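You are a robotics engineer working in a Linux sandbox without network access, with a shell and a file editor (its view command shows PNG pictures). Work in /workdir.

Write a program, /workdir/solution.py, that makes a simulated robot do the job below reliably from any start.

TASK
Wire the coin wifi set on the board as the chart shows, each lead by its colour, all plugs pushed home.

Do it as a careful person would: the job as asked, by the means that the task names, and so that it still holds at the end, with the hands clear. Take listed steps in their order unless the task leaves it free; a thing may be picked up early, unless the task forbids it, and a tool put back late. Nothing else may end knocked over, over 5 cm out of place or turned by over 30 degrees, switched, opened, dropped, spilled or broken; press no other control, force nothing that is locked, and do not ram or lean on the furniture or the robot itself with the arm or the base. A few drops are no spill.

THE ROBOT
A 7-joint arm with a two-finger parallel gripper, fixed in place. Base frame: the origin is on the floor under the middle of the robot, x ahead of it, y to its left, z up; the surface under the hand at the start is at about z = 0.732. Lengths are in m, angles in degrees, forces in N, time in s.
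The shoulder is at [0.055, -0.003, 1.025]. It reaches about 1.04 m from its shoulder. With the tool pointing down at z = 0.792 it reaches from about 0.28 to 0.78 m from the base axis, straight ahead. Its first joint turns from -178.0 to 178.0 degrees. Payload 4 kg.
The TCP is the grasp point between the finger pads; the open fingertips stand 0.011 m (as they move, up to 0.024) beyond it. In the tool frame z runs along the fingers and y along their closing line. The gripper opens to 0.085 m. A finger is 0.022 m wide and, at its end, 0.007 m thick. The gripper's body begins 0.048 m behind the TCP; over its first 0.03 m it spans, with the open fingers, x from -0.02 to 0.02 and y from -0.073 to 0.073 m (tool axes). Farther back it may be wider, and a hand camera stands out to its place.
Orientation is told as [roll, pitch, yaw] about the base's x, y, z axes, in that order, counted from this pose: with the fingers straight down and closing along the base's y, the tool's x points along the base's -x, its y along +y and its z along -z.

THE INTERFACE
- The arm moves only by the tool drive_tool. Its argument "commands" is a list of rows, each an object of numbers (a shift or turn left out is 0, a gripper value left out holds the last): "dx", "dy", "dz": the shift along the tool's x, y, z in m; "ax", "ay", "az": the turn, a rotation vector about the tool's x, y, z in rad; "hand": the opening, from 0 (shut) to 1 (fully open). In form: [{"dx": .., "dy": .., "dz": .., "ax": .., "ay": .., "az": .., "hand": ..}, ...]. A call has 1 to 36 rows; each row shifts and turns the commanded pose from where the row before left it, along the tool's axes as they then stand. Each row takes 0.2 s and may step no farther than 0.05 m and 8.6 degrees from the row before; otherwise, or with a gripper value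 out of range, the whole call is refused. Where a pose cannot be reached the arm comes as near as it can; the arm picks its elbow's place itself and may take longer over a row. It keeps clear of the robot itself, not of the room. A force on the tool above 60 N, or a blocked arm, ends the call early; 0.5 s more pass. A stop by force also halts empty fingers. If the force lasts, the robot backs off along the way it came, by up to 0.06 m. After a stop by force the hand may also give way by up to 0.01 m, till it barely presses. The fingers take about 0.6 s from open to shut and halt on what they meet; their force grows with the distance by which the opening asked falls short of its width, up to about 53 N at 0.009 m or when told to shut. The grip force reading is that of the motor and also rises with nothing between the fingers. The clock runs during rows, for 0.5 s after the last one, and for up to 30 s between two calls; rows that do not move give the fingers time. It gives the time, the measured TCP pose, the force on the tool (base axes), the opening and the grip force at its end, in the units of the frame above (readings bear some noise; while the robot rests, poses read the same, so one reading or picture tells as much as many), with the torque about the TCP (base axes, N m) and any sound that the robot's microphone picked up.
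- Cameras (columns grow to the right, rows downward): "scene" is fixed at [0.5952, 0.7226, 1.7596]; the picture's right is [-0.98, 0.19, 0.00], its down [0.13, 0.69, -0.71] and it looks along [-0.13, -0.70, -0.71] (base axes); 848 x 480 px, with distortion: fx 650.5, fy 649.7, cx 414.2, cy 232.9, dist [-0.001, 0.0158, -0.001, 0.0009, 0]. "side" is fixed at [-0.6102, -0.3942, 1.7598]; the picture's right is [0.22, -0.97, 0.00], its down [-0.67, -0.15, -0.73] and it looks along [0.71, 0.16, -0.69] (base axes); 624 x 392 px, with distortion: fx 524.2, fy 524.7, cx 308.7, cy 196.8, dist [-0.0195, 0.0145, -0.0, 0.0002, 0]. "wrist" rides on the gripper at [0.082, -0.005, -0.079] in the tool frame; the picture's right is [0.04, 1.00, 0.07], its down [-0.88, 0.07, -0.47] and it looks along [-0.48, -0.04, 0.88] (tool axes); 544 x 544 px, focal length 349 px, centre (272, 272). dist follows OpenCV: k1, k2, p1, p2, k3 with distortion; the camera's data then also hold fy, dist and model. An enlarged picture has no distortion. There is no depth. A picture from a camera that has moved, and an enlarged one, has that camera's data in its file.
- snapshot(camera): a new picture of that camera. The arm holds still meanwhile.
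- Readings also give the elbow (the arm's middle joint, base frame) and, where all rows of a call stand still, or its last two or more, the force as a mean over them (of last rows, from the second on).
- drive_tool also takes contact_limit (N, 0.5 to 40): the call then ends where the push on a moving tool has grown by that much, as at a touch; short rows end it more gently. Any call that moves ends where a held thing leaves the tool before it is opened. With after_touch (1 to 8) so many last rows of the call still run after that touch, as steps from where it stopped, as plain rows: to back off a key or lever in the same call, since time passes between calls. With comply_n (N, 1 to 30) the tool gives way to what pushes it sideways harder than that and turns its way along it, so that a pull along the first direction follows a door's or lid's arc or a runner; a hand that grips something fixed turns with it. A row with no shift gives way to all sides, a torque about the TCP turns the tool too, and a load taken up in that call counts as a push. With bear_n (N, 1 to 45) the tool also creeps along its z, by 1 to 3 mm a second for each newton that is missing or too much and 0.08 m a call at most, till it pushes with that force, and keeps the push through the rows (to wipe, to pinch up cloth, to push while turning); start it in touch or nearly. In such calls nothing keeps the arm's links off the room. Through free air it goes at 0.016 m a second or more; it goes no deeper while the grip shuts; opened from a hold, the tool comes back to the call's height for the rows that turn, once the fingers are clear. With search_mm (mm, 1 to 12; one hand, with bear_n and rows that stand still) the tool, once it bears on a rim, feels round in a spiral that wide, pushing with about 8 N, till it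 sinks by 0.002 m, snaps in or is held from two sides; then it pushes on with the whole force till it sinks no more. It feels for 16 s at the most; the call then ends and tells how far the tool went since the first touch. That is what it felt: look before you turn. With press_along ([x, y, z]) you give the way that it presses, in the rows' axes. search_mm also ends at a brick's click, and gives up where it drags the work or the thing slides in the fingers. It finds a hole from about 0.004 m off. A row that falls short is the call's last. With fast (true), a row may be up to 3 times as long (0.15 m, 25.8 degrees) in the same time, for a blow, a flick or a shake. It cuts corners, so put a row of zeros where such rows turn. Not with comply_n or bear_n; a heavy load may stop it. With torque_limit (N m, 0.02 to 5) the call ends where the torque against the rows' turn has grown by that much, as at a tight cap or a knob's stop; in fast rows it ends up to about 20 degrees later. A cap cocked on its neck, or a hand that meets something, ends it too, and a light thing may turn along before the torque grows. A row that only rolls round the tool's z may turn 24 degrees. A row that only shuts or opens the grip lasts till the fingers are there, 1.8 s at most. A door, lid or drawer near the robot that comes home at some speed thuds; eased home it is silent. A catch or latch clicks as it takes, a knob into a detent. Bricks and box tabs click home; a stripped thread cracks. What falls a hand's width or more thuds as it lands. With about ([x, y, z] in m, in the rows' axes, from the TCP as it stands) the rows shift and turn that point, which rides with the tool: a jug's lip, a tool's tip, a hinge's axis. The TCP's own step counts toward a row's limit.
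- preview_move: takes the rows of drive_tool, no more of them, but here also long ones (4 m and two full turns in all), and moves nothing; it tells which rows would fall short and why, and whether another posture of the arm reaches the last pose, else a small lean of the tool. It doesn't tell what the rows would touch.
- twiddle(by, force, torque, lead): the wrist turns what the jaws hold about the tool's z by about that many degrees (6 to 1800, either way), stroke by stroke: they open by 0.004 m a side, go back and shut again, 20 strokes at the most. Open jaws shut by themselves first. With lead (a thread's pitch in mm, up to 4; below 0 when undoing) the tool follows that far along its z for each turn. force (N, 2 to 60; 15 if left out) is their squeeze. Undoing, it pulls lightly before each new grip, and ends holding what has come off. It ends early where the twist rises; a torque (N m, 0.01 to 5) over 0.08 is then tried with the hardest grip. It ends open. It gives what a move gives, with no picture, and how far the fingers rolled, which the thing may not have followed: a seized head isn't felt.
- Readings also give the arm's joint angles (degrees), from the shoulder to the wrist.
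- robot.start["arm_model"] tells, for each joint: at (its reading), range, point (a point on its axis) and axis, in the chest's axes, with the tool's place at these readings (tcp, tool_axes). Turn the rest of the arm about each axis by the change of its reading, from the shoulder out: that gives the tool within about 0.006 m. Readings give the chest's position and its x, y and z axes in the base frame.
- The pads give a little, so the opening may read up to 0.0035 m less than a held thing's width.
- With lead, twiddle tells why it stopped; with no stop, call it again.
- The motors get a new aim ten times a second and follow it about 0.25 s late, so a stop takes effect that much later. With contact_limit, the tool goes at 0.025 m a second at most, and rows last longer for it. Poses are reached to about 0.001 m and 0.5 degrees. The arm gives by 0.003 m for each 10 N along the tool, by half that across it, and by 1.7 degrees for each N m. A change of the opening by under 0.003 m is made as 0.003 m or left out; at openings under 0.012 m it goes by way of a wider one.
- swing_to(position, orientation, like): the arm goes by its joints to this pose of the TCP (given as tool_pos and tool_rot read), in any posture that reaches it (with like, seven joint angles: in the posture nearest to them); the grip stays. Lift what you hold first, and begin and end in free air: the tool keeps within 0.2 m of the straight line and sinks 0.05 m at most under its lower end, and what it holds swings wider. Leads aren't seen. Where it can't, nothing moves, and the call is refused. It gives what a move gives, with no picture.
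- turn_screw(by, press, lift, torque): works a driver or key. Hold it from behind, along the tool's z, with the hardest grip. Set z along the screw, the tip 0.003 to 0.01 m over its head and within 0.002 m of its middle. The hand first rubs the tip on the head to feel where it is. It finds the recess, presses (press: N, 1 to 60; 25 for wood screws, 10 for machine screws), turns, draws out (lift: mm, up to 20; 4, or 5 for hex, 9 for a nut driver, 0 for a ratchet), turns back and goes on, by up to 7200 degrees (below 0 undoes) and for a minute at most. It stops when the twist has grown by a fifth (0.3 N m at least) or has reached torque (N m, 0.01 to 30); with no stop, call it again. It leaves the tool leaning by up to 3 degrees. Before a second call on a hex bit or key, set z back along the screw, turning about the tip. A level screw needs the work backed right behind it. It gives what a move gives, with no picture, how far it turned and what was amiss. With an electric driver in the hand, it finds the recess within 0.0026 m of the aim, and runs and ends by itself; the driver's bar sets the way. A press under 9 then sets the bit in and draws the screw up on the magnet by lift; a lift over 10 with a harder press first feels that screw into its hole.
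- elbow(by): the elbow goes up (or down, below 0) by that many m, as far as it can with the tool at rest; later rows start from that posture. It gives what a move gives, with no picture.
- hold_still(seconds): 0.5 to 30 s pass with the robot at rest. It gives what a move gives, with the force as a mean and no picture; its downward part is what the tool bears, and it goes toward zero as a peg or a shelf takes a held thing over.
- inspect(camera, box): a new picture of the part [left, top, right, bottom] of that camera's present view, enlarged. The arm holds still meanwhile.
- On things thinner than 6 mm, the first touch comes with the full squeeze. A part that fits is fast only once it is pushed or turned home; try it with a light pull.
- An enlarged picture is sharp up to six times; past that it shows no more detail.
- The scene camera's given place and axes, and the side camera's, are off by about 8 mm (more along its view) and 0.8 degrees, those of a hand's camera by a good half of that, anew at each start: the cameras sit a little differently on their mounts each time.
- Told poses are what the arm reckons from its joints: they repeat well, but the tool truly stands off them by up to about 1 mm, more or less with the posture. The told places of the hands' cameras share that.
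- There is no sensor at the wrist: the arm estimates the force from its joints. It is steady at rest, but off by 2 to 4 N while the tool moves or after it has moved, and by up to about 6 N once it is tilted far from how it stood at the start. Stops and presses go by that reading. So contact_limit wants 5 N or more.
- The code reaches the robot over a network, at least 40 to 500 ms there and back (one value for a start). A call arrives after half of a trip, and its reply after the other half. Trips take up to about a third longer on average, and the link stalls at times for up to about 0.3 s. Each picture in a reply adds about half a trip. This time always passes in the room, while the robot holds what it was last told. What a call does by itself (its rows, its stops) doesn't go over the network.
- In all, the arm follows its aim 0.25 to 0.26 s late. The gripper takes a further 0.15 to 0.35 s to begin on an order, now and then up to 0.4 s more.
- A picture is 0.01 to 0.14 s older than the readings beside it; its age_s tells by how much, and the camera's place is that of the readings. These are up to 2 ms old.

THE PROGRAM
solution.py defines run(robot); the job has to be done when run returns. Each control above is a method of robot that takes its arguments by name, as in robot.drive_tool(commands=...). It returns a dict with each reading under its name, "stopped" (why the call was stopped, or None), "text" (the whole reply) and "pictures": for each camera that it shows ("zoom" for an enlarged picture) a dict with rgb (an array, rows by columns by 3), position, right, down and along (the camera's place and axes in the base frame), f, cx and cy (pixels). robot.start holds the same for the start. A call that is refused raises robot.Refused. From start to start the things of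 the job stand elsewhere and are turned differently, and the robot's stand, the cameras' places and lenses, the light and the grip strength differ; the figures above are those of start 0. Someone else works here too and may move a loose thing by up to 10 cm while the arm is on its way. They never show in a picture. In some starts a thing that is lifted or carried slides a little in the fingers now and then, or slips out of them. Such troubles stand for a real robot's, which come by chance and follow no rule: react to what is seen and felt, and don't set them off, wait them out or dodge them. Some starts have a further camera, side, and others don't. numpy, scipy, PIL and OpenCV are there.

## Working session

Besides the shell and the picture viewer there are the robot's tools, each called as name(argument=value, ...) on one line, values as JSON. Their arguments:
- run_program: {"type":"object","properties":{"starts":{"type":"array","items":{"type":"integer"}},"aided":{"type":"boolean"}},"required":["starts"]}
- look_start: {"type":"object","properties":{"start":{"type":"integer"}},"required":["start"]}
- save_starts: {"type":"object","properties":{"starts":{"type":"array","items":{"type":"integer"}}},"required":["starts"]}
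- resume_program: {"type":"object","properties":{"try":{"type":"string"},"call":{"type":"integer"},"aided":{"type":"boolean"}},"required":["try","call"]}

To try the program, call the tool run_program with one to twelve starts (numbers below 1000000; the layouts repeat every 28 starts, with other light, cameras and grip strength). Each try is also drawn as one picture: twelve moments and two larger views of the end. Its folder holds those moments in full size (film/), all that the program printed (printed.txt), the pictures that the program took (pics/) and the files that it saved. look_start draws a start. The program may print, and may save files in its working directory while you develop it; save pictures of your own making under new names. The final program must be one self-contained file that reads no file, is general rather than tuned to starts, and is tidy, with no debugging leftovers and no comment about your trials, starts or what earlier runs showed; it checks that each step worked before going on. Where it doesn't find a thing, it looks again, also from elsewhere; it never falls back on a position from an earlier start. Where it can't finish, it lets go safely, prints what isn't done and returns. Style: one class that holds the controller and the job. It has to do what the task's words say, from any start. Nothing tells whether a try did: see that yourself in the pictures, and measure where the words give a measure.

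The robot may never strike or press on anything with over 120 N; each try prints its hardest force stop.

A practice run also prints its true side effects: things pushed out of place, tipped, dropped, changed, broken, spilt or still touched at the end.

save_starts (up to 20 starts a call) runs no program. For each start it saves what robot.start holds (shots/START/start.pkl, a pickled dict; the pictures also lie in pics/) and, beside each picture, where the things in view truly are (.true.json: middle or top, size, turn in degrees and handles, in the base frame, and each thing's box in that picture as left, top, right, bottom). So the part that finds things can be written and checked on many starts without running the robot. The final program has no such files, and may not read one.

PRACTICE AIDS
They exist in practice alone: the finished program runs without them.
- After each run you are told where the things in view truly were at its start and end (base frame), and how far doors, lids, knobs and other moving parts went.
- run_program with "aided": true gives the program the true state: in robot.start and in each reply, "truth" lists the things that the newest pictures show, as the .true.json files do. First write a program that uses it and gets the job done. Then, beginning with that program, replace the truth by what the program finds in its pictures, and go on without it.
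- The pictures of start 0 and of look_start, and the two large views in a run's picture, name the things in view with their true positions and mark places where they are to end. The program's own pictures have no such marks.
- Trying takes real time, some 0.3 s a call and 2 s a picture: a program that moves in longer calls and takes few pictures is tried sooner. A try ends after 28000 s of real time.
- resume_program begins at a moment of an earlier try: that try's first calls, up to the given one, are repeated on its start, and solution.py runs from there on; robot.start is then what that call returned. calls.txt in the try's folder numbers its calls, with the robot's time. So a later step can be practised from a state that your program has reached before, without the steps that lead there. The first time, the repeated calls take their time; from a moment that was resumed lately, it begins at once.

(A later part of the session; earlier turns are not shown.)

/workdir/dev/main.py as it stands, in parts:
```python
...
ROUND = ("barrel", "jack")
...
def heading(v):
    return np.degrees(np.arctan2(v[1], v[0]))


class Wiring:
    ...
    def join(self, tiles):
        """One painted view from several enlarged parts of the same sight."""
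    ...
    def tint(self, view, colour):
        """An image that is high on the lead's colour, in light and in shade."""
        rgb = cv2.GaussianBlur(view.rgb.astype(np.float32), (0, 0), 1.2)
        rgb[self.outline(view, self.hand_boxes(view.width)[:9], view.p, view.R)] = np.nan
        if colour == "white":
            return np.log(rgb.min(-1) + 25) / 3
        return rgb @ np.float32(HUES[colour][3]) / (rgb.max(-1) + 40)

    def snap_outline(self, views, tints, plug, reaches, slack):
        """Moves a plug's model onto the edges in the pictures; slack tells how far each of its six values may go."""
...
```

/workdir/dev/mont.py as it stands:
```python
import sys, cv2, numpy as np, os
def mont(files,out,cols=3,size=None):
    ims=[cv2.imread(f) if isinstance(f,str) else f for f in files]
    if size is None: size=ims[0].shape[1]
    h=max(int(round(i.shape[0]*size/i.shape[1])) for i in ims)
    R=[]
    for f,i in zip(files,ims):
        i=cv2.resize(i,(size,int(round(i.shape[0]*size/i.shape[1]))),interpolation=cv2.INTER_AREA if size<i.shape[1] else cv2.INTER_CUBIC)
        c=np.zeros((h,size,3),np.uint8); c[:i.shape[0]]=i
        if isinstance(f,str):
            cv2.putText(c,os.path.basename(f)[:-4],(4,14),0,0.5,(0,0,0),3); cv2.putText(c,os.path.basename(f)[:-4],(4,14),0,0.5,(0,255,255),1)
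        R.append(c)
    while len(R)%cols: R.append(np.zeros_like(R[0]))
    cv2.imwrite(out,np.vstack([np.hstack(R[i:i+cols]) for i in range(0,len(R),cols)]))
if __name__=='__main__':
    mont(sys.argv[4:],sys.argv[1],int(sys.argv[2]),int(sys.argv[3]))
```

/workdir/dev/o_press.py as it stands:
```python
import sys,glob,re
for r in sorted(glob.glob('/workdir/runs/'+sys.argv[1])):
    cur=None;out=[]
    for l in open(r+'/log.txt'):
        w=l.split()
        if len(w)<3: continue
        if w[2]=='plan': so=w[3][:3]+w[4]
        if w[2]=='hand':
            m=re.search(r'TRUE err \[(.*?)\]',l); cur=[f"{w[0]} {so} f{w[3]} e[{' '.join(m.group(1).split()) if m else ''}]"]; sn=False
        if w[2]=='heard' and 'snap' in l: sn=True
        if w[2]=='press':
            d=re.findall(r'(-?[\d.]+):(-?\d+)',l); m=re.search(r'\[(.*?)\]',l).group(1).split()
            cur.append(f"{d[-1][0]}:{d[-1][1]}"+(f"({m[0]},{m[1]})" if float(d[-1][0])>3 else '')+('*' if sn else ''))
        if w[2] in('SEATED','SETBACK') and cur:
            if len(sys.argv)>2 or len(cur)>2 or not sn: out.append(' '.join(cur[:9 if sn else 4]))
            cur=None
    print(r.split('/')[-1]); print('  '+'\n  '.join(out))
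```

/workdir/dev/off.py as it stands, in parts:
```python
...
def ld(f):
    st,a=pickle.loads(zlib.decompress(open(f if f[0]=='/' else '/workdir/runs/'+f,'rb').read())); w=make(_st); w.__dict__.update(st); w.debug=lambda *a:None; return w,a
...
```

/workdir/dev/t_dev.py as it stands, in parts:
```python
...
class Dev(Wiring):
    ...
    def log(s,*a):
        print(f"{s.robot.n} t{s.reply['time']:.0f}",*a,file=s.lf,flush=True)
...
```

resume_program(try="010_start12", call=307, aided=true)

```text
start 12: the program ran to its end; ended at 564 s after 105 calls; force stops 0; side effects: wifi orange lead a is still touched; picture: runs/012_start12/film.png
truly, at the start (base frame, m): blue lead middle [0.497, -0.043, 0.731]; blue plug middle [0.563, 0.164, 0.734], turned -28.0 degrees; blue plug middle [0.44, -0.259, 0.734], turned 170.0 degrees; red lead middle [0.478, 0.028, 0.731]; red plug middle [0.46, 0.154, 0.733], turned -18.0 degrees; red plug middle [0.515, -0.098, 0.733], turned -167.0 degrees; yellow lead middle [0.394, -0.309, 0.73]; yellow plug middle [0.424, -0.137, 0.734], turned -3.0 degrees; yellow plug middle [0.358, -0.482, 0.734], turned 173.0 degrees; orange lead middle [0.389, 0.018, 0.73]; orange plug middle [0.433, 0.197, 0.733], turned -7.0 degrees; orange plug middle [0.344, -0.162, 0.733], turned 170.0 degrees; white lead middle [0.391, -0.378, 0.732]; white plug middle [0.373, -0.249, 0.733], turned -3.0 degrees; white plug middle [0.41, -0.506, 0.732], turned -174.0 degrees; green lead middle [0.385, 0.107, 0.731]
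truly, at the end (base frame, m): blue lead middle [0.498, -0.043, 0.731]; blue plug middle [0.563, 0.164, 0.734], turned -28.0 degrees; blue plug middle [0.438, -0.26, 0.734], turned 168.0 degrees; red lead middle [0.478, 0.028, 0.731]; red plug middle [0.46, 0.154, 0.733], turned -18.0 degrees; red plug middle [0.515, -0.098, 0.734], turned -167.0 degrees; yellow lead middle [0.394, -0.31, 0.73]; yellow plug middle [0.424, -0.136, 0.734], turned -3.0 degrees; yellow plug middle [0.358, -0.483, 0.734], turned 173.0 degrees; orange lead middle [0.515, -0.103, 0.816]; orange plug middle [0.599, -0.04, 0.813], turned 54.0 degrees; orange plug middle [0.389, -0.122, 0.735], turned 58.0 degrees; white lead middle [0.637, -0.055, 0.833]; white plug middle [0.605, 0.002, 0.791], turned 76.0 degrees; white plug middle [0.612, -0.116, 0.78], turned 77.0 degrees; green lead middle [0.385, 0.107, 0.731]
joints [  14.    47.9  -11.6  125.3  113.4   59.2 -168. ] outward [-0.6  0.8  0. ]
ff 0.45 True 0.7[-0  0.6]F[0 1 4.] 1.4[0.2 0.1]F[-1 1 7.] 2.7[0.7 0.1]F[ 0 1 10.] 3.3[ 0.3 -0.1]F[ 2 0 15.] 3.8[ 0.7 -0.5]F[ 1 1 17.] 4.5[ 0.4 -0.5]F[ 1 3 20.] 5.2[ 0.3 -1 ]F[ 2 2 25.] 6.8[ 0 -0.9]F[ 2 3 26.] 9.1[ 0.1 -1.1]F[ 1 3 27.]
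bear {'bear_n': 35, 'comply_n': 2} False -0.5[-1.5 -0.2]F[ 2 -7 30.]r2.8 2.0[-2.3 -5.2]F[ 1 -8 34.]r3.1 11.3[ -0.7 -15.1]F[ 0 -6 29.]r2.3 11.3[ -0.7 -15.3]F[ 0 -2 34.]r2.9
ff 0.7 False 2.4[0 0.]F[1 0 2.] 4.9[-0.5 -1.1]F[ 0 -1 0.] 8.3[-0.3 0.1]F[-2 -1 -1.] 11.4[-0.2 -0.1]F[-2 0 0.] 11.6[-0.3 -0.1]F[-1 -0 5.] 11.7[-0.2 -0.2]F[-1 2 8.] 11.5[ 0 -0.5]F[-1 3 13.] 11.5[-0.1 -0.7]F[ 0 4 17.] 11.4[ 0 -0.9]F[ 0 5 22.] 11.3[-0 -1.1]F[ 1 6 27.] 11.2[-0.3 -1.2]F[-1 9 31.] 11.1[-0.4 -1.3]F[ 1 10 36.] 11.0[-0.4 -1.6]F[ 0 13 38.] 11.0[-0.4 -1.7]F[ 1 12 38.]
bear {'bear_n': 35} False 11.6[-0.2 -0.3]F[ 3 -4 16.]r0.8 11.5[-0.2 -0.7]F[ 6 -9 34.]r2.0 11.5[-0.2 -0.7]F[ 6 -9 34.]r2.0 11.5[-0.2 -0.7]F[ 6 -9 34.]r2.0
ff 0.25 False 2.3[-0.1 -0.2]F[-0 2 -0.] 4.7[0.1 0.1]F[-0 -1 -1.] 7.0[-0.1 0.2]F[-1 1 -0.] 10.5[-0.1 0.1]F[ 0 1 -0.] 11.7[-0  0.2]F[1 1 2.] 11.7[-0.1 0.1]F[3 0 8.] 11.7[-0.1 -0.1]F[ 4 -1 13.] 11.6[-0.1 -0.2]F[ 4 -1 19.] 11.6[-0 -0.3]F[ 5 -1 24.] 11.6[-0 -0.4]F[ 5 -0 28.] 11.4[-0.2 -0.4]F[ 5 -0 33.] 11.4[-0.2 -0.5]F[ 5 -0 37.] 11.3[-0.2 -0.7]F[ 6 -2 43.]
29 t494 hand 0.36 w 10.9 [0.2 0.2 0.3] [0.  0.4 0. ]  TRUE err [-0.9  0.6  2.1] yaw -179.4 tilt -10.6 (11) [  14.   48.  -12.  125.  113.   60. -168.]
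43 t509 hand 0.36 w 10.9 [-0.   0.3 -0.2] [-0.   0.1 -0. ]  TRUE err [5.8 0.3 4.8] yaw 120.0 tilt -49.8 (50) [  12.   49.  -15.  125.  113.   62. -166
66 t528 hand 0.37 w 10.9 [-0.   0.  -0.1] [-0.  -0.1  0. ]  TRUE err [ 5.7 -0.1  4.8] yaw 24.5 tilt -49.9 (50) [  12.   49.  -15.  125.  113.   62. -1
79 t541 hand 0.36 w 10.9 [-0.   0.3 -0.1] [-0. -0.  0.]  TRUE err [ 5.3 -0.4  4.3] yaw -86.8 tilt -50.8 (51) [  12.   49.  -15.  125.  113.   62. -167
105 t564 hand 0.34 w 10.9 [-0.   0.4 -0. ] [-0.  -0.2 -0. ]  TRUE err [6.3 0.3 4.6] yaw 177.4 tilt -50.9 (51) [  12.   49.  -15.  125.  113.   62. -16
```

```bash
cd /workdir && python3 dev/mont.py pics/a.png 4 420 runs/010_start12/0307_hand.jpg runs/012_start12/0029_hand.jpg runs/012_start12/0043_hand.jpg runs/010_start12/0392_hand.jpg runs/010_start12/0108_hand.jpg runs/010_start4/0107_hand.jpg runs/010_start15/1082_hand.jpg runs/010_start0/1042_hand.jpg
```

```text
(no output)
```

View /workdir/pics/a.png

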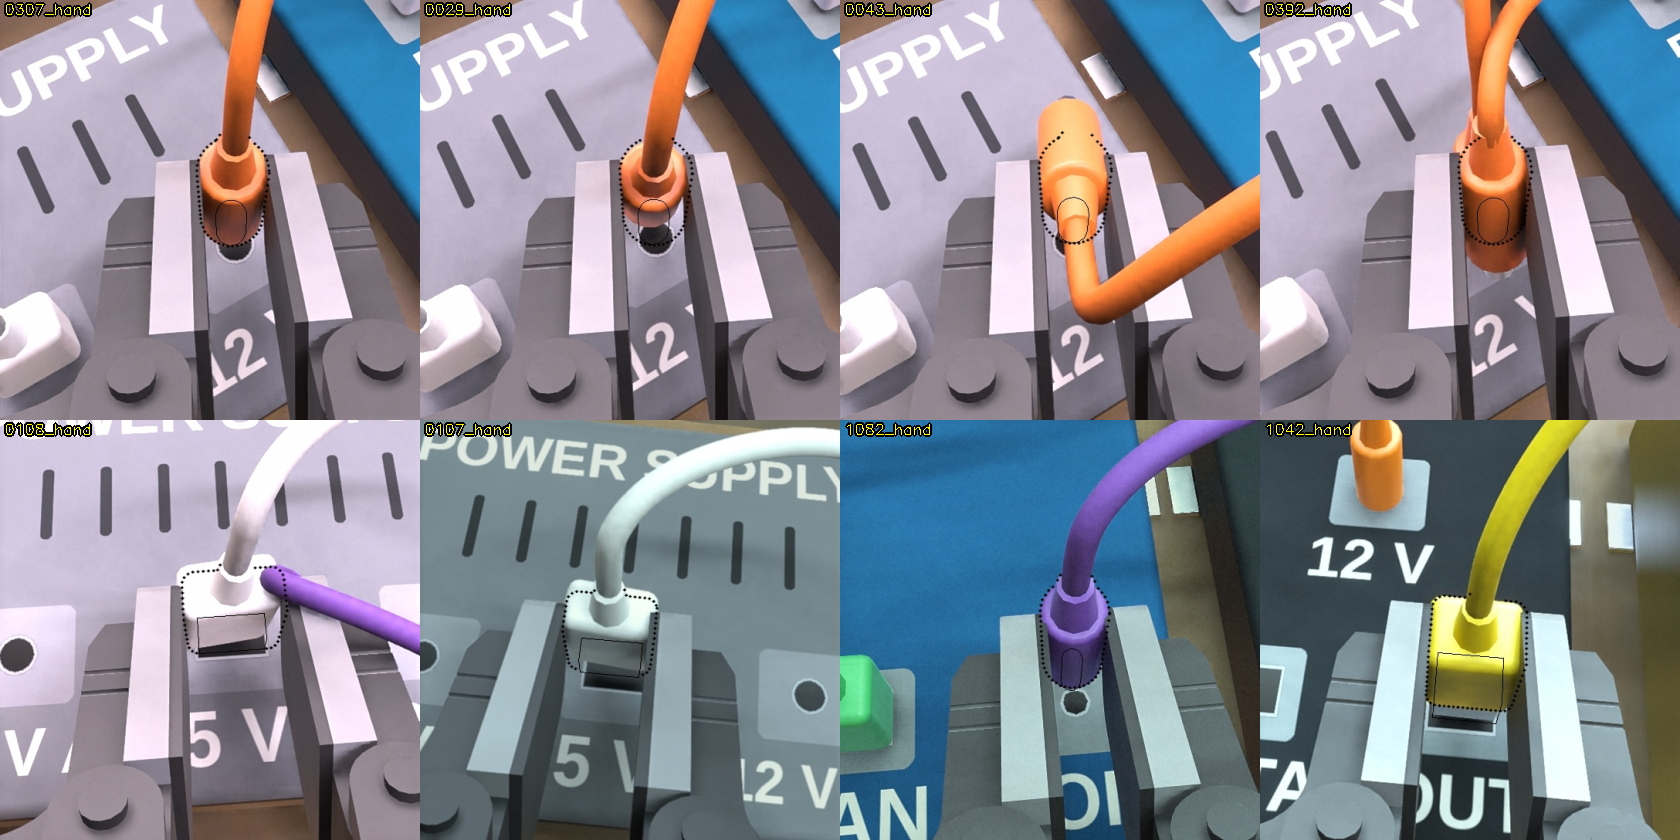

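```bash
cd /workdir && python3 - <<'E'
import glob,re,collections
D=collections.defaultdict(list)
for r in sorted(glob.glob('/workdir/runs/009*')):
    cur=None
    for l in open(r+'/log.txt'):
        w=l.split()
        if len(w)<3: continue
        if w[2]=='measure': kind=w[4]
        if w[2]=='hand': cur=[]; sn=False; m=re.search(r'tilt \S+ \((\d+)\)',l); t=m.group(1) if m else '?'
        if w[2]=='heard' and 'snap' in l: sn=True
        if w[2]=='search':
            f=re.search(r"mean force': \[(.*?)\]",l); cur.append(w[4]+':'+(str(round(float(f.group(1).split(',')[2]))) if f else '')+'*'*sn)
        if w[2] in('SEATED','SETBACK') and cur: D[kind].append((r[-2:].strip('t'),t,cur)); cur=None
for k,v in D.items():
    ok=[x for x in v if len(x[2])==1 and x[2][0][-1]=='*']
    print(k,len(ok),'/',len(v),[f"s{a} t{t} {' '.join(c)}" for a,t,c in v if (a,t,c) not in ok])
E
grep -h "search depth" runs/009_start12/log.txt | sed -n 2,3p | cut -c1-420; python3 dev/o_press.py '010_start1[27]' all | grep -E "LAN|DATA|OUT|WAN|COIN|PULSE" | cut -c1-70
```

```text
usb-c 2 / 7 ['s0 t0 2.8:7 5.6:16*', 's12 t1 4.2:8 7.0:8 14.4:8 19.7:9 19.8:8 24.8:9', 's15 t2 2.8:12 2.9:12 4.2:17 4.8:13', 's20 t4 4.0:6 13.7:7 13.9:5 18.8:6 18.9:6 23.5:6', 's4 t1 4.0:17 12.4:8 13.9:7 19.5:7 19.1:6 24.0:8']
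usb-a 6 / 8 ['s1 t1 2.1:9 3.8:9 3.0:8', 's1 t2 1.3:11 7.3:13*']
barrel 22 / 39 ['s0 t1 3.7:7 7.2:15 7.2:9*', 's0 t1 3.9:7 8.4:16*', 's1 t1 3.4:7 8.1:13*', 's1 t0 4.7:8 14.2:8 14.2:8 20.9:8 20.9:8 26.0:8', 's1 t1 4.0:8 10.9:16*', 's1 t1 4.7:9 8.4:21 5.3:9 15.5:9 20.5:12 25.4:9', 's1 t0 3.8:10 5.7:10 3.5:9 6.3:9 5.3:10', 's1 t2 2.8:10 4.4:9 15.7:9 15.8:10 20.8:9', 's1 t63 6.6:8 8.4:9 9.3:8 12.6:9 12.9:8 15.1:9', 's1 t20 2.6:9 3.4:9 3.8:9', 's1 t1 2.9:8 10.0:19 9.7:7 14.7:12 14.8:7', 's12 t2 6.1:8 9.5:8 16.3:9 21.5:8 22.0:7 27.0:8', 's15 t1 6.3:23 7.6:15', 's15 t10 5.4:12 16.7:17 17.3:11 21.7:12 21.3:9 25.5:16', 's20 t1 10.4:17 13.5:8*', 's20 t1 10.4:16 14.1:7*', 's20 t1 10.4:15 14.6:6*']
rj45 33 / 39 ['s0 t? 6.5:11 9.7:7 13.4:11*', 's15 t? 11.3:22 12.4:14*', 's15 t2 10.8:21 11.9:15*', 's15 t0 8.0:19 8.7:14 14.9:17*', 's15 t1 6.2:17 7.4:13 6.5:25 7.4:14 12.1:19*', 's4 t1 5.5:11 7.1:8 10.2:10*']
jack 14 / 21 ['s0 t? 5.9:14 16.0:16 20.4:7 25.2:7 24.1:17 28.9:7', 's1 t? 6.5:7 12.6:7 20.1:7 25.2:8 24.9:9 29.7:8', 's1 t? 6.0:9 7.3:9 18.7:9 39.2:16 25.4:9 30.2:9', 's1 t? 5.2:8 5.3:9 19.8:7 24.9:8 24.8:7 29.8:9', 's15 t? 8.7:12 18.5:12 19.8:13 25.6:12 23.6:15 28.8:13', 's20 t? 15.0:13 16.8:6', 's5 t? 11.9:8 16.7:6 17.0:5 21.9:6 23.0:5 30.1:6']
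280 t355 search depth 8.0 [-0.6 -1.2  0.5] [  2.    0.3 -14.4] {'mean force': [-2.59, -1.18, 13.05], "joints allow a turn about the tool's z of": [360.0, -170.0], 'the tool went since the first touch': [-0.0012, -0.0013, -0.0118], 'stopped in row 2': 'it sank and bears again, or is held from two sides; the commanded pose is now the measured one'} stopped in row 2: it sank and bears again, or is held from two sides; t
329 t414 search depth 10.4 [-0.5 -2.2  2.3] [  0.7   1.4 -17.5] {'mean force': [-2.87, -0.68, 16.39], "joints allow a turn about the tool's z of": [290.0, -280.0], 'the tool went since the first touch': [0.0001, -0.0005, -0.0138], 'stopped in row 2': 'it sank and bears again, or is held from two sides; the commanded pose is now the measured one'} stopped in row 2: it sank and bears again, or is held from two sides; t
  1713 conLAN f0.50 e[] 12.6:19(0.6,-0.9)*
  1768 injDATA f0.71 e[] 11.2:7(-0.3,-0.1)*
  1828 conCOIN f0.46 e[] 13.4:14(-0.2,0.7)*
  1921 coiPULSE f0.54 e[] 11.6:15(0.4,0.3)*
  1987 injOUT f0.65 e[-1. -0.5 -0.8] 11.7:16(0.4,0.3)*
  498 conLAN f0.55 e[] 11.6:12(-0.1,-0.3)*
  551 injDATA f0.52 e[] 11.1:12(-0.2,0.3)*
  620 conCOIN f0.40 e[] 12.9:9(-0.7,-0.)*
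  672 coiPULSE f0.29 e[] -1.1:10 13.1:18(-1.1,-0.6)*
  748 injOUT f0.61 e[-0.3 0. -0.3] 11.0:5(0.4,0.2)*
  802 aerLAN f0.53 e[-0.7 -0.1 0.3] 10.9:10(0.2,0.)*
  863 conWAN f0.44 e[-0.2 -0.4 0.5] 11.3:5(0.3,0.)*
  1005 rouLAN f0.59 e[-0.1 1.2 0.8] 11.0:12(0.3,0.6)*
```

```bash
cd /workdir && cat > dev/o_yaw.py <<'E'
from off import *
import re
E=[]
for r in sorted(glob.glob('/workdir/runs/010*')):
    for l in open(r+'/log.txt'):
        m=re.match(r'(\d+) t\d+ hand .* yaw (\S+) tilt',l)
        if not m: continue
        w,(v,p,h)=ld(f'{r}/{int(m.group(1)):04d}_hand.pkz')
        if p.kind in ROUND: continue
        ty=heading(p.axis)-90-float(m.group(2)); q=Record(colour=h.colour,kind=h.kind,middle=w.p+w.R@h.middle,axes=w.R@h.axes)
        er=lambda q:(heading(q.axes[:,1])-ty+90)%180-90
        g=3 if h.colour=='white' else 1
        n=w.snap_outline([v],[g*w.tint(v,h.colour)],q,(2.5,2,1.5,1.2,0.8,0.8),np.r_[1,1,1,np.array([.15,0,0])+0.002+0.05*abs(h.axes[1])])
        E.append((er(q),er(n)))
        if h.colour=='white' or max(abs(er(q)),abs(er(n)))>3: print(r[-2:],m.group(1),h.colour[:2],h.kind,f'{er(q):.0f} -> {er(n):.0f} fit {n.fit:.2f}',((n.middle-q.middle)@q.axes*1000).round(1))
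print(len(E),np.sqrt(np.mean(np.square(E),0)))
E
python3 dev/o_yaw.py
```

```text
t0 109 wh usb-a 3 -> 1 fit 0.69 [ 0.  -0.   0.1]
t0 203 wh usb-c 4 -> 3 fit 0.48 [ 0.  -0.2  0.1]
t1 110 wh usb-a 4 -> 1 fit 0.50 [-0.1 -0.2 -0.2]
t1 205 wh usb-c 4 -> 5 fit 0.30 [ 0.2 -0.2  0.4]
12 108 wh usb-a -6 -> -7 fit 0.26 [-0.1 -0.1 -0.4]
12 187 wh usb-c -9 -> -6 fit 0.47 [0.1 0.3 0.4]
12 242 wh usb-a 0 -> 0 fit 0.71 [-0.  -0.  -0.3]
15 375 wh usb-a 0 -> 3 fit 0.39 [-0.  -0.2 -0.2]
15 482 wh usb-c -0 -> -3 fit 0.49 [ 0.   0.  -0.2]
17 109 wh usb-a 0 -> 0 fit 0.47 [ 0.  0. -0.]
17 159 wh usb-c 4 -> 2 fit 0.54 [ 0.1 -0.2  0.1]
20 429 wh usb-a -3 -> -2 fit 0.36 [-0.2  0.2 -0.5]
t4 107 wh usb-a 5 -> 7 fit 0.26 [-0.1  0.2 -0.3]
t4 317 wh usb-c 0 -> 0 fit 0.41 [-0.1  0.3 -0.6]
t4 370 wh usb-a 4 -> 4 fit 0.37 [-0.1  0.3 -0.8]
t5 107 wh usb-a 8 -> 3 fit 0.50 [ 0.   0.  -0.1]
t5 191 wh usb-c -5 -> -2 fit 0.56 [-0.   0.  -0.2]
37 [3.056 2.577]
```

```bash
cd /workdir && ls && ls parts dev && wc -l parts/*
```

```text
__pycache__
b.sh
dev
lg
old
parts
pics
runs
shots
sm
solution.py
start0
dev:
ba0.py
base.py
boards.pkl
boards.py
d1.pkl
d12.pkl
d15.pkl
d2.pkl
d20.pkl
e1.py
e2.py
e3.py
e3lib.py
e4.py
grip.py
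he0.npy
main.py
mont.py
o_cal.py
o_chk.py
o_chk2.py
o_cl.py
o_fit.py
o_hand.py
o_hov.py
o_hue.py
o_ini.py
o_mask.py
o_obs.py
o_plan.py
o_press.py
o_roll.py
o_slip.py
o_spot.py
o_sv.py
o_tr.py
o_wh.py
o_yaw.py
off.py
ortho0.py
ortho1.py
t_collect.py
t_dev.py
t_res.py
x1.py

parts:
p0_head.py
p1_motion.py
p2_camera.py
p3_board.py
p4_leads.py
p5_plan.py
p6_job.py
  115 parts/p0_head.py
  124 parts/p1_motion.py
   53 parts/p2_camera.py
  184 parts/p3_board.py
  297 parts/p4_leads.py
  303 parts/p5_plan.py
  278 parts/p6_job.py
 1354 total
```

```bash
cd /workdir && cat parts/p0_head.py parts/p1_motion.py parts/p2_camera.py
```

```text
"""Wires the coin wifi set: seven leads, fourteen plugs, each pushed home in its socket."""
import contextlib
import itertools
from types import SimpleNamespace as Record

import cv2
import numpy as np
from scipy.optimize import least_squares, minimize
from scipy.spatial import cKDTree
from scipy.spatial.transform import Rotation

MM = 1e-3
X, Y, Z = np.eye(3)
TOOL_DOWN = np.diag([-1.0, 1.0, -1.0])

# The board's frame: x from the router to the aerial, y away from the robot, z up from the table.
# Devices (mm): middle along x, width, depth, height of the top.
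DEVICES = {
    "router": (-284.7, 126.0, 101.5, 42.5),
    "supply": (-142.0, 121.0, 91.5, 52.0),
    "controller": (0.0, 121.0, 116.0, 39.7),
    "injector": (123.0, 86.5, 116.0, 39.7),
    "coin": (232.1, 86.5, 111.0, 61.5),
    "aerial": (337.9, 76.5, 120.5, 46.0),
}
# Sockets (mm from the middle of their device) and the kind of plug that each takes.
SOCKETS = {
    "router LAN": (-29.6, -22.0, "rj45"),
    "router 12V": (34.4, -22.0, "barrel"),
    "supply 12VA": (-41.4, -18.0, "barrel"),
    "supply 5V": (0.0, -18.0, "usb-a"),
    "supply 12VB": (41.4, -18.0, "barrel"),
    "controller WAN": (-41.4, -31.7, "rj45"),
    "controller LAN": (0.0, -31.7, "rj45"),
    "controller COIN": (41.4, -31.7, "jack"),
    "controller 5V": (-29.6, 16.6, "usb-c"),
    "injector DATA": (-21.7, -31.7, "rj45"),
    "injector OUT": (21.7, -31.7, "rj45"),
    "injector 12V": (0.0, 16.6, "barrel"),
    "coin PULSE": (0.0, -29.6, "jack"),
    "aerial LAN": (0.0, -33.6, "rj45"),
}
# The chart: the two sockets of each lead, in the order of work. Back rows and crowded sockets come first.
CHART = {
    "white": ("supply 5V", "controller 5V"),
    "orange": ("supply 12VB", "injector 12V"),
    "red": ("router 12V", "supply 12VA"),
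    "green": ("controller LAN", "injector DATA"),
    "purple": ("controller COIN", "coin PULSE"),
    "yellow": ("injector OUT", "aerial LAN"),
    "blue": ("controller WAN", "router LAN"),
}
LENGTHS = {"white": 0.222, "orange": 0.33, "red": 0.222, "green": 0.222, "purple": 0.31, "yellow": 0.31, "blue": 0.407}
# The coloured leads: range of hue, least saturation, and the mix of red, green and blue in which each stands out.
HUES = {
    "orange": (12, 39, 0.3, (1, 0, -1)),
    "red": (-30, 12, 0.3, (1, -1, 0)),
    "green": (85, 175, 0.17, (-1, 1, 0)),
    "purple": (245, 315, 0.17, (0, -1, 1)),
    "yellow": (39, 80, 0.3, (0, 1, -1)),
    "blue": (185, 245, 0.42, (-1, 0, 1)),
}
# Plugs (mm): width, thickness and edge radius of the body, then width, thickness and length of the tip.
PLUGS = {
    "rj45": (15.0, 12.0, 2.0, 11.8, 8.2, 12.3),
    "barrel": (11.0, 11.0, 5.5, 5.5, 5.5, 9.5),
    "jack": (10.0, 10.0, 5.0, 3.5, 3.5, 13.5),
    "usb-a": (15.7, 8.7, 2.0, 12.0, 4.5, 8.5),
    "usb-c": (12.2, 7.8, 2.0, 8.3, 2.5, 6.2),
}
ROUND = ("barrel", "jack")
BODY, BOOT, CABLE = 22.5 * MM, 9 * MM, 3.8 * MM
BEZEL = (22.0, 19.0)
LINKS = (0.4208, 0.3143, 0.3095)
TABLE_HEIGHT, CLEAR = 0.732, 0.19
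# Pulls (N) at which a cable counts as caught: on the empty hand, and when a lead is carried.
SNAG, TUG = 8, 11
# Where a plug is tried round its socket's middle: along and across the hand (mm), and turned (degrees).
PECKS = ((0, 0, 0), (1.4, 0, 0), (-1.4, 0, 0), (0, 1.3, 0), (0, -1.3, 0), (0, 0, 0), (2.8, 0, 0), (-2.8, 0, 0),
         (0.7, 0.6, 7), (-0.7, -0.6, -7))
Setback = RuntimeError


def unit(v):
    v = np.asarray(v, float)
    return v / np.maximum(np.linalg.norm(v, axis=-1, keepdims=True), 1e-12)


def spin(vector):
    return Rotation.from_rotvec(vector).as_matrix()


def turn(axis, degrees):
    return spin(np.multiply.outer(np.radians(degrees), axis))


def heading(v):
    return np.degrees(np.arctan2(v[1], v[0]))


class Wiring:
    """The controller and the job."""

    def __init__(self, robot):
        self.robot = robot
        model = robot.start["arm_model"]
        self.shoulder = np.array(robot.start["chest position"]) + np.array(model["point"][0]) * [1, 1, 0]
        self.mount, self.sounds = np.zeros(6), ""
        self.read(robot.start)
        wrist = self.view(robot.start["pictures"]["wrist"])
        self.eye_offset = self.R.T @ (wrist.eye - self.p)
        self.eye_axes = self.R.T @ wrist.axes
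        self.focal, self.frame_size = wrist.f, len(wrist.rgb)
        self.shapes = {kind: self.plug_parts(kind) for kind in PLUGS}
        self.seated, self.extents, self.tried, self.shunned = set(), {}, [], []

    # ------------------------------------------------------------------ moving

    def read(self, reply):
        self.reply = reply
        self.p = np.array(reply["tool_pos"])
        self.R = Rotation.from_euler("xyz", reply["tool_rot"], degrees=True).as_matrix() @ TOOL_DOWN
        self.joints = np.array(reply["joint angles"])
        self.force = np.array(reply["wrist_force"])
        self.width = reply["gripper_width"]
        self.sounds += reply.get("heard") or ""
        return reply

    def rows(self, poses, step=0.048, angle=8.5):
        """Rows that lead from the present pose through the given ones."""
        rows, p0, R0 = [], self.p, self.R
        for p, R in poses:
            w = Rotation.from_matrix(R0.T @ R).as_rotvec()
            count = int(max(np.linalg.norm(p - p0) / step, np.degrees(np.linalg.norm(w)) / angle)) + 1
            for i in range(count):
                shift = (R0 @ spin(w * i / count)).T @ (p - p0)
                rows.append(dict(zip(("dx", "dy", "dz", "ax", "ay", "az"), (np.r_[shift, w] / count).tolist())))
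            p0, R0 = p, R
        return rows

    def drive(self, rows, **options):
        """Runs the rows; tells whether they ran to their end."""
        for i in range(0, len(rows), 36):
            if self.read(self.robot.drive_tool(commands=rows[i:i + 36], **options))["stopped"]:
                return False
        return True

    def move(self, p, R=None, settle=0, step=0.045, **options):
        return self.drive(self.rows([(p, self.R if R is None else R)], step) + [{}] * settle, **options)

    def follow(self, poses, **options):
        """Drives through the poses, and raises the elbow whenever it has swung low."""
        rows = self.rows(poses)
        for i in range(0, len(rows), 12):
            if not self.drive(rows[i:i + 12] + [{}, {}] * (i + 12 >= len(rows)), **options):
                return False
            if self.joints[1] > 70 and abs(self.joints[2]) > 40:
                with contextlib.suppress(self.robot.Refused):
                    self.read(self.robot.elbow(by=0.1))
        return True

    def postures(self, p, R):
        """Joint angles with the elbow up, for both ways of the wrist, and the wrist's distance."""
        upper, fore, hand = LINKS
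        w = p - hand * R[..., 2] - self.shoulder
        reach = np.linalg.norm(w, axis=-1)
        q4 = np.arccos(np.clip((reach ** 2 - upper ** 2 - fore ** 2) / (2 * upper * fore), -1, 1))
        q1 = np.arctan2(w[..., 1], w[..., 0])
        q2 = np.arccos(w[..., 2] / reach) - np.arctan2(fore * np.sin(q4), upper + fore * np.cos(q4))
        M = turn(Y, -np.degrees(q2 + q4)) @ turn(Z, -np.degrees(q1)) @ R * [-1, -1, 1]
        ways = [np.stack([q1, q2, 0 * q1, q4, -np.arctan2(s * M[..., 1, 2], s * M[..., 0, 2]),
                          s * np.arccos(np.clip(M[..., 2, 2], -1, 1)),
                          -np.arctan2(s * M[..., 2, 1], -s * M[..., 2, 0])], -1) for s in (1, -1)]
        return np.degrees(ways), reach

    def align(self, p, R):
        for _ in range(4):
            self.move(p, R, settle=1)
            if np.linalg.norm(self.p - p) < 0.45 * MM:
                break
        return np.linalg.norm(self.p - p) < 2 * MM and Rotation.from_matrix(self.R.T @ R).magnitude() < 0.03

    def grip(self, opening):
        self.drive([dict(hand=min(1.0, opening / 0.085)), {}, {}])

    def roll(self, p, R):
        """The tool's lean from straight down, and its roll: zero with the camera turned away from the base."""
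        lean = unit(np.cross(R[:, 2], Z)) * np.arccos(np.clip(-R[2, 2], -1, 1))
        outward = spin(-lean) @ R[:, 0]
        return lean, (heading(outward) - heading(p - self.shoulder) + 180) % 360 - 180

    def upright(self, R, share=1.0):
        return spin(-share * self.roll(self.p, R)[0]) @ R

    def stop(self, p, R, near=0.0):
        """A pose with its roll, counted so that it lies near the given one."""
        roll = self.roll(p, R)[1]
        return p, R, roll + 360 * round((near - roll) / 360)

    def here(self):
        return self.stop(self.p, self.R, self.joints[4] + self.joints[6])

    def route(self, stops, step=0.04, angle=7.5):
        """Poses through the stops, between which lean and roll change evenly."""
        marks = [np.r_[p, self.roll(p, R)[0], np.radians(roll + heading(p - self.shoulder) + 180)] for p, R, roll in stops]
        poses = []
        for a, b in zip(marks, marks[1:]):
            count = int(max(np.linalg.norm(b[:3] - a[:3]) / step, np.degrees(np.linalg.norm(b[3:] - a[3:])) / angle)) + 1
            poses += [(m[:3], spin(m[3:6]) @ spin(m[6] * Z) @ TOOL_DOWN) for m in np.linspace(a, b, count + 1)[1:]]
        return poses

    def reachable(self, poses):
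        picked = [poses[i] for i in np.unique(np.linspace(0, len(poses) - 1, 34).round().astype(int))]
        try:
            return "would fall short" not in self.robot.preview_move(commands=self.rows(picked, 4, 180))
        except self.robot.Refused:
            return False

    def swing(self, p, R, roll):
        like = min(self.postures(p, R)[0], key=lambda q: abs(q[4]) + abs(q[4] + q[6] - roll))
        angles = Rotation.from_matrix(R @ TOOL_DOWN).as_euler("xyz", degrees=True)
        try:
            self.read(self.robot.swing_to(position=p.tolist(), orientation=angles.tolist(), like=like.tolist()))
        except self.robot.Refused:
            return False
        return True

    def travel(self, p, R, roll):
        """Takes the empty hand through free air, and by the joints if the arm has wound itself up."""
        for _ in range(2):
            poses = self.route([self.here(), (p, R, roll)])
            wound = abs(self.joints[2]) > 60 or abs(self.joints[4]) > 110 or not self.reachable(poses)
            if wound and min(self.p[2], p[2]) > TABLE_HEIGHT + 0.16 and self.swing(p, R, roll):
                poses = [(p, R)]
            if not self.follow(poses):
                raise Setback("the arm was stopped on its way")
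            if np.linalg.norm(self.p - p) < 0.01 and Rotation.from_matrix(self.R.T @ R).magnitude() < 0.05:
                return True
        return False

    # ------------------------------------------------------------------ seeing

    def view(self, picture, mount=np.zeros(6)):
        axes = np.stack([picture["right"], picture["down"], picture["along"]], 1)
        return Record(rgb=picture["rgb"], f=picture["f"], centre=np.array([picture["cx"], picture["cy"]]) - 0.5,
                      eye=picture["position"] + axes @ mount[3:], axes=axes @ spin(mount[:3]),
                      p=self.p, R=self.R, width=self.width)

    @staticmethod
    def project(view, points):
        d = (points - view.eye) @ view.axes
        return view.centre + view.f * d[..., :2] / np.maximum(d[..., 2:], 1e-6)

    @staticmethod
    def rays(view, pixels):
        d = (np.asarray(pixels, float) - view.centre) / view.f
        return unit(d @ view.axes[:, :2].T + view.axes[:, 2])

    @staticmethod
    def sample(image, pixels):
        """Values of the image at these pixels, and which of them lie inside it."""
        flat = pixels.reshape(-1, 2).astype(np.float32)
        padded = np.resize(flat, (len(flat) // 1024 + 1, min(1024, len(flat)), 2))
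        values = cv2.remap(image, padded, None, cv2.INTER_LINEAR).reshape(-1, *image.shape[2:])[:len(flat)]
        inside = ((pixels >= 0) & (pixels <= np.array(image.shape[1::-1]) - 1)).all(-1)
        return values.reshape(pixels.shape[:-1] + image.shape[2:]), inside

    def picture(self, target=None, span=None):
        """A wrist picture: the whole view, or enlarged to so many metres round the target."""
        if target is None:
            return self.view(self.robot.snapshot(camera="wrist")["pictures"]["wrist"], self.mount)
        size = self.frame_size
        d = (target - self.p - self.R @ self.eye_offset) @ (self.R @ self.eye_axes)
        half = int(np.clip(self.focal * span / d[2], size / 6, size) / 2)
        u, v = np.clip(size / 2 + self.focal * d[:2] / d[2], half, size - half).astype(int).tolist()
        reply = self.robot.inspect(camera="wrist", box=[u - half, v - half, u + half, v + half])
        return self.view(reply["pictures"]["zoom"], self.mount)

    def look(self, target, eye, roll=0.0):
        """Brings the wrist camera to the eye point, with the target in the part of its view that is free."""
        outward = unit((target - self.shoulder) * [1, 1, 0])
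        for _ in range(12):
            along = unit(target - eye)
            right = unit(np.cross(along, turn(Z, roll) @ outward))
            R = np.stack([right, np.cross(along, right), along], 1) @ turn(X, -10.0) @ self.eye_axes.T
            R = Rotation.from_matrix(R).as_matrix()
            p = eye - R @ self.eye_offset
            (joints, _), reach = self.postures(p, R)
            if reach < 0.71 and joints[1] > -12 and joints[3] < 135 and joints[5] < 108:
                break
            eye = eye + outward * (0.015 if joints[1] <= -12 or joints[3] >= 135 else -0.015)
        return self.travel(*self.stop(p, R))
```

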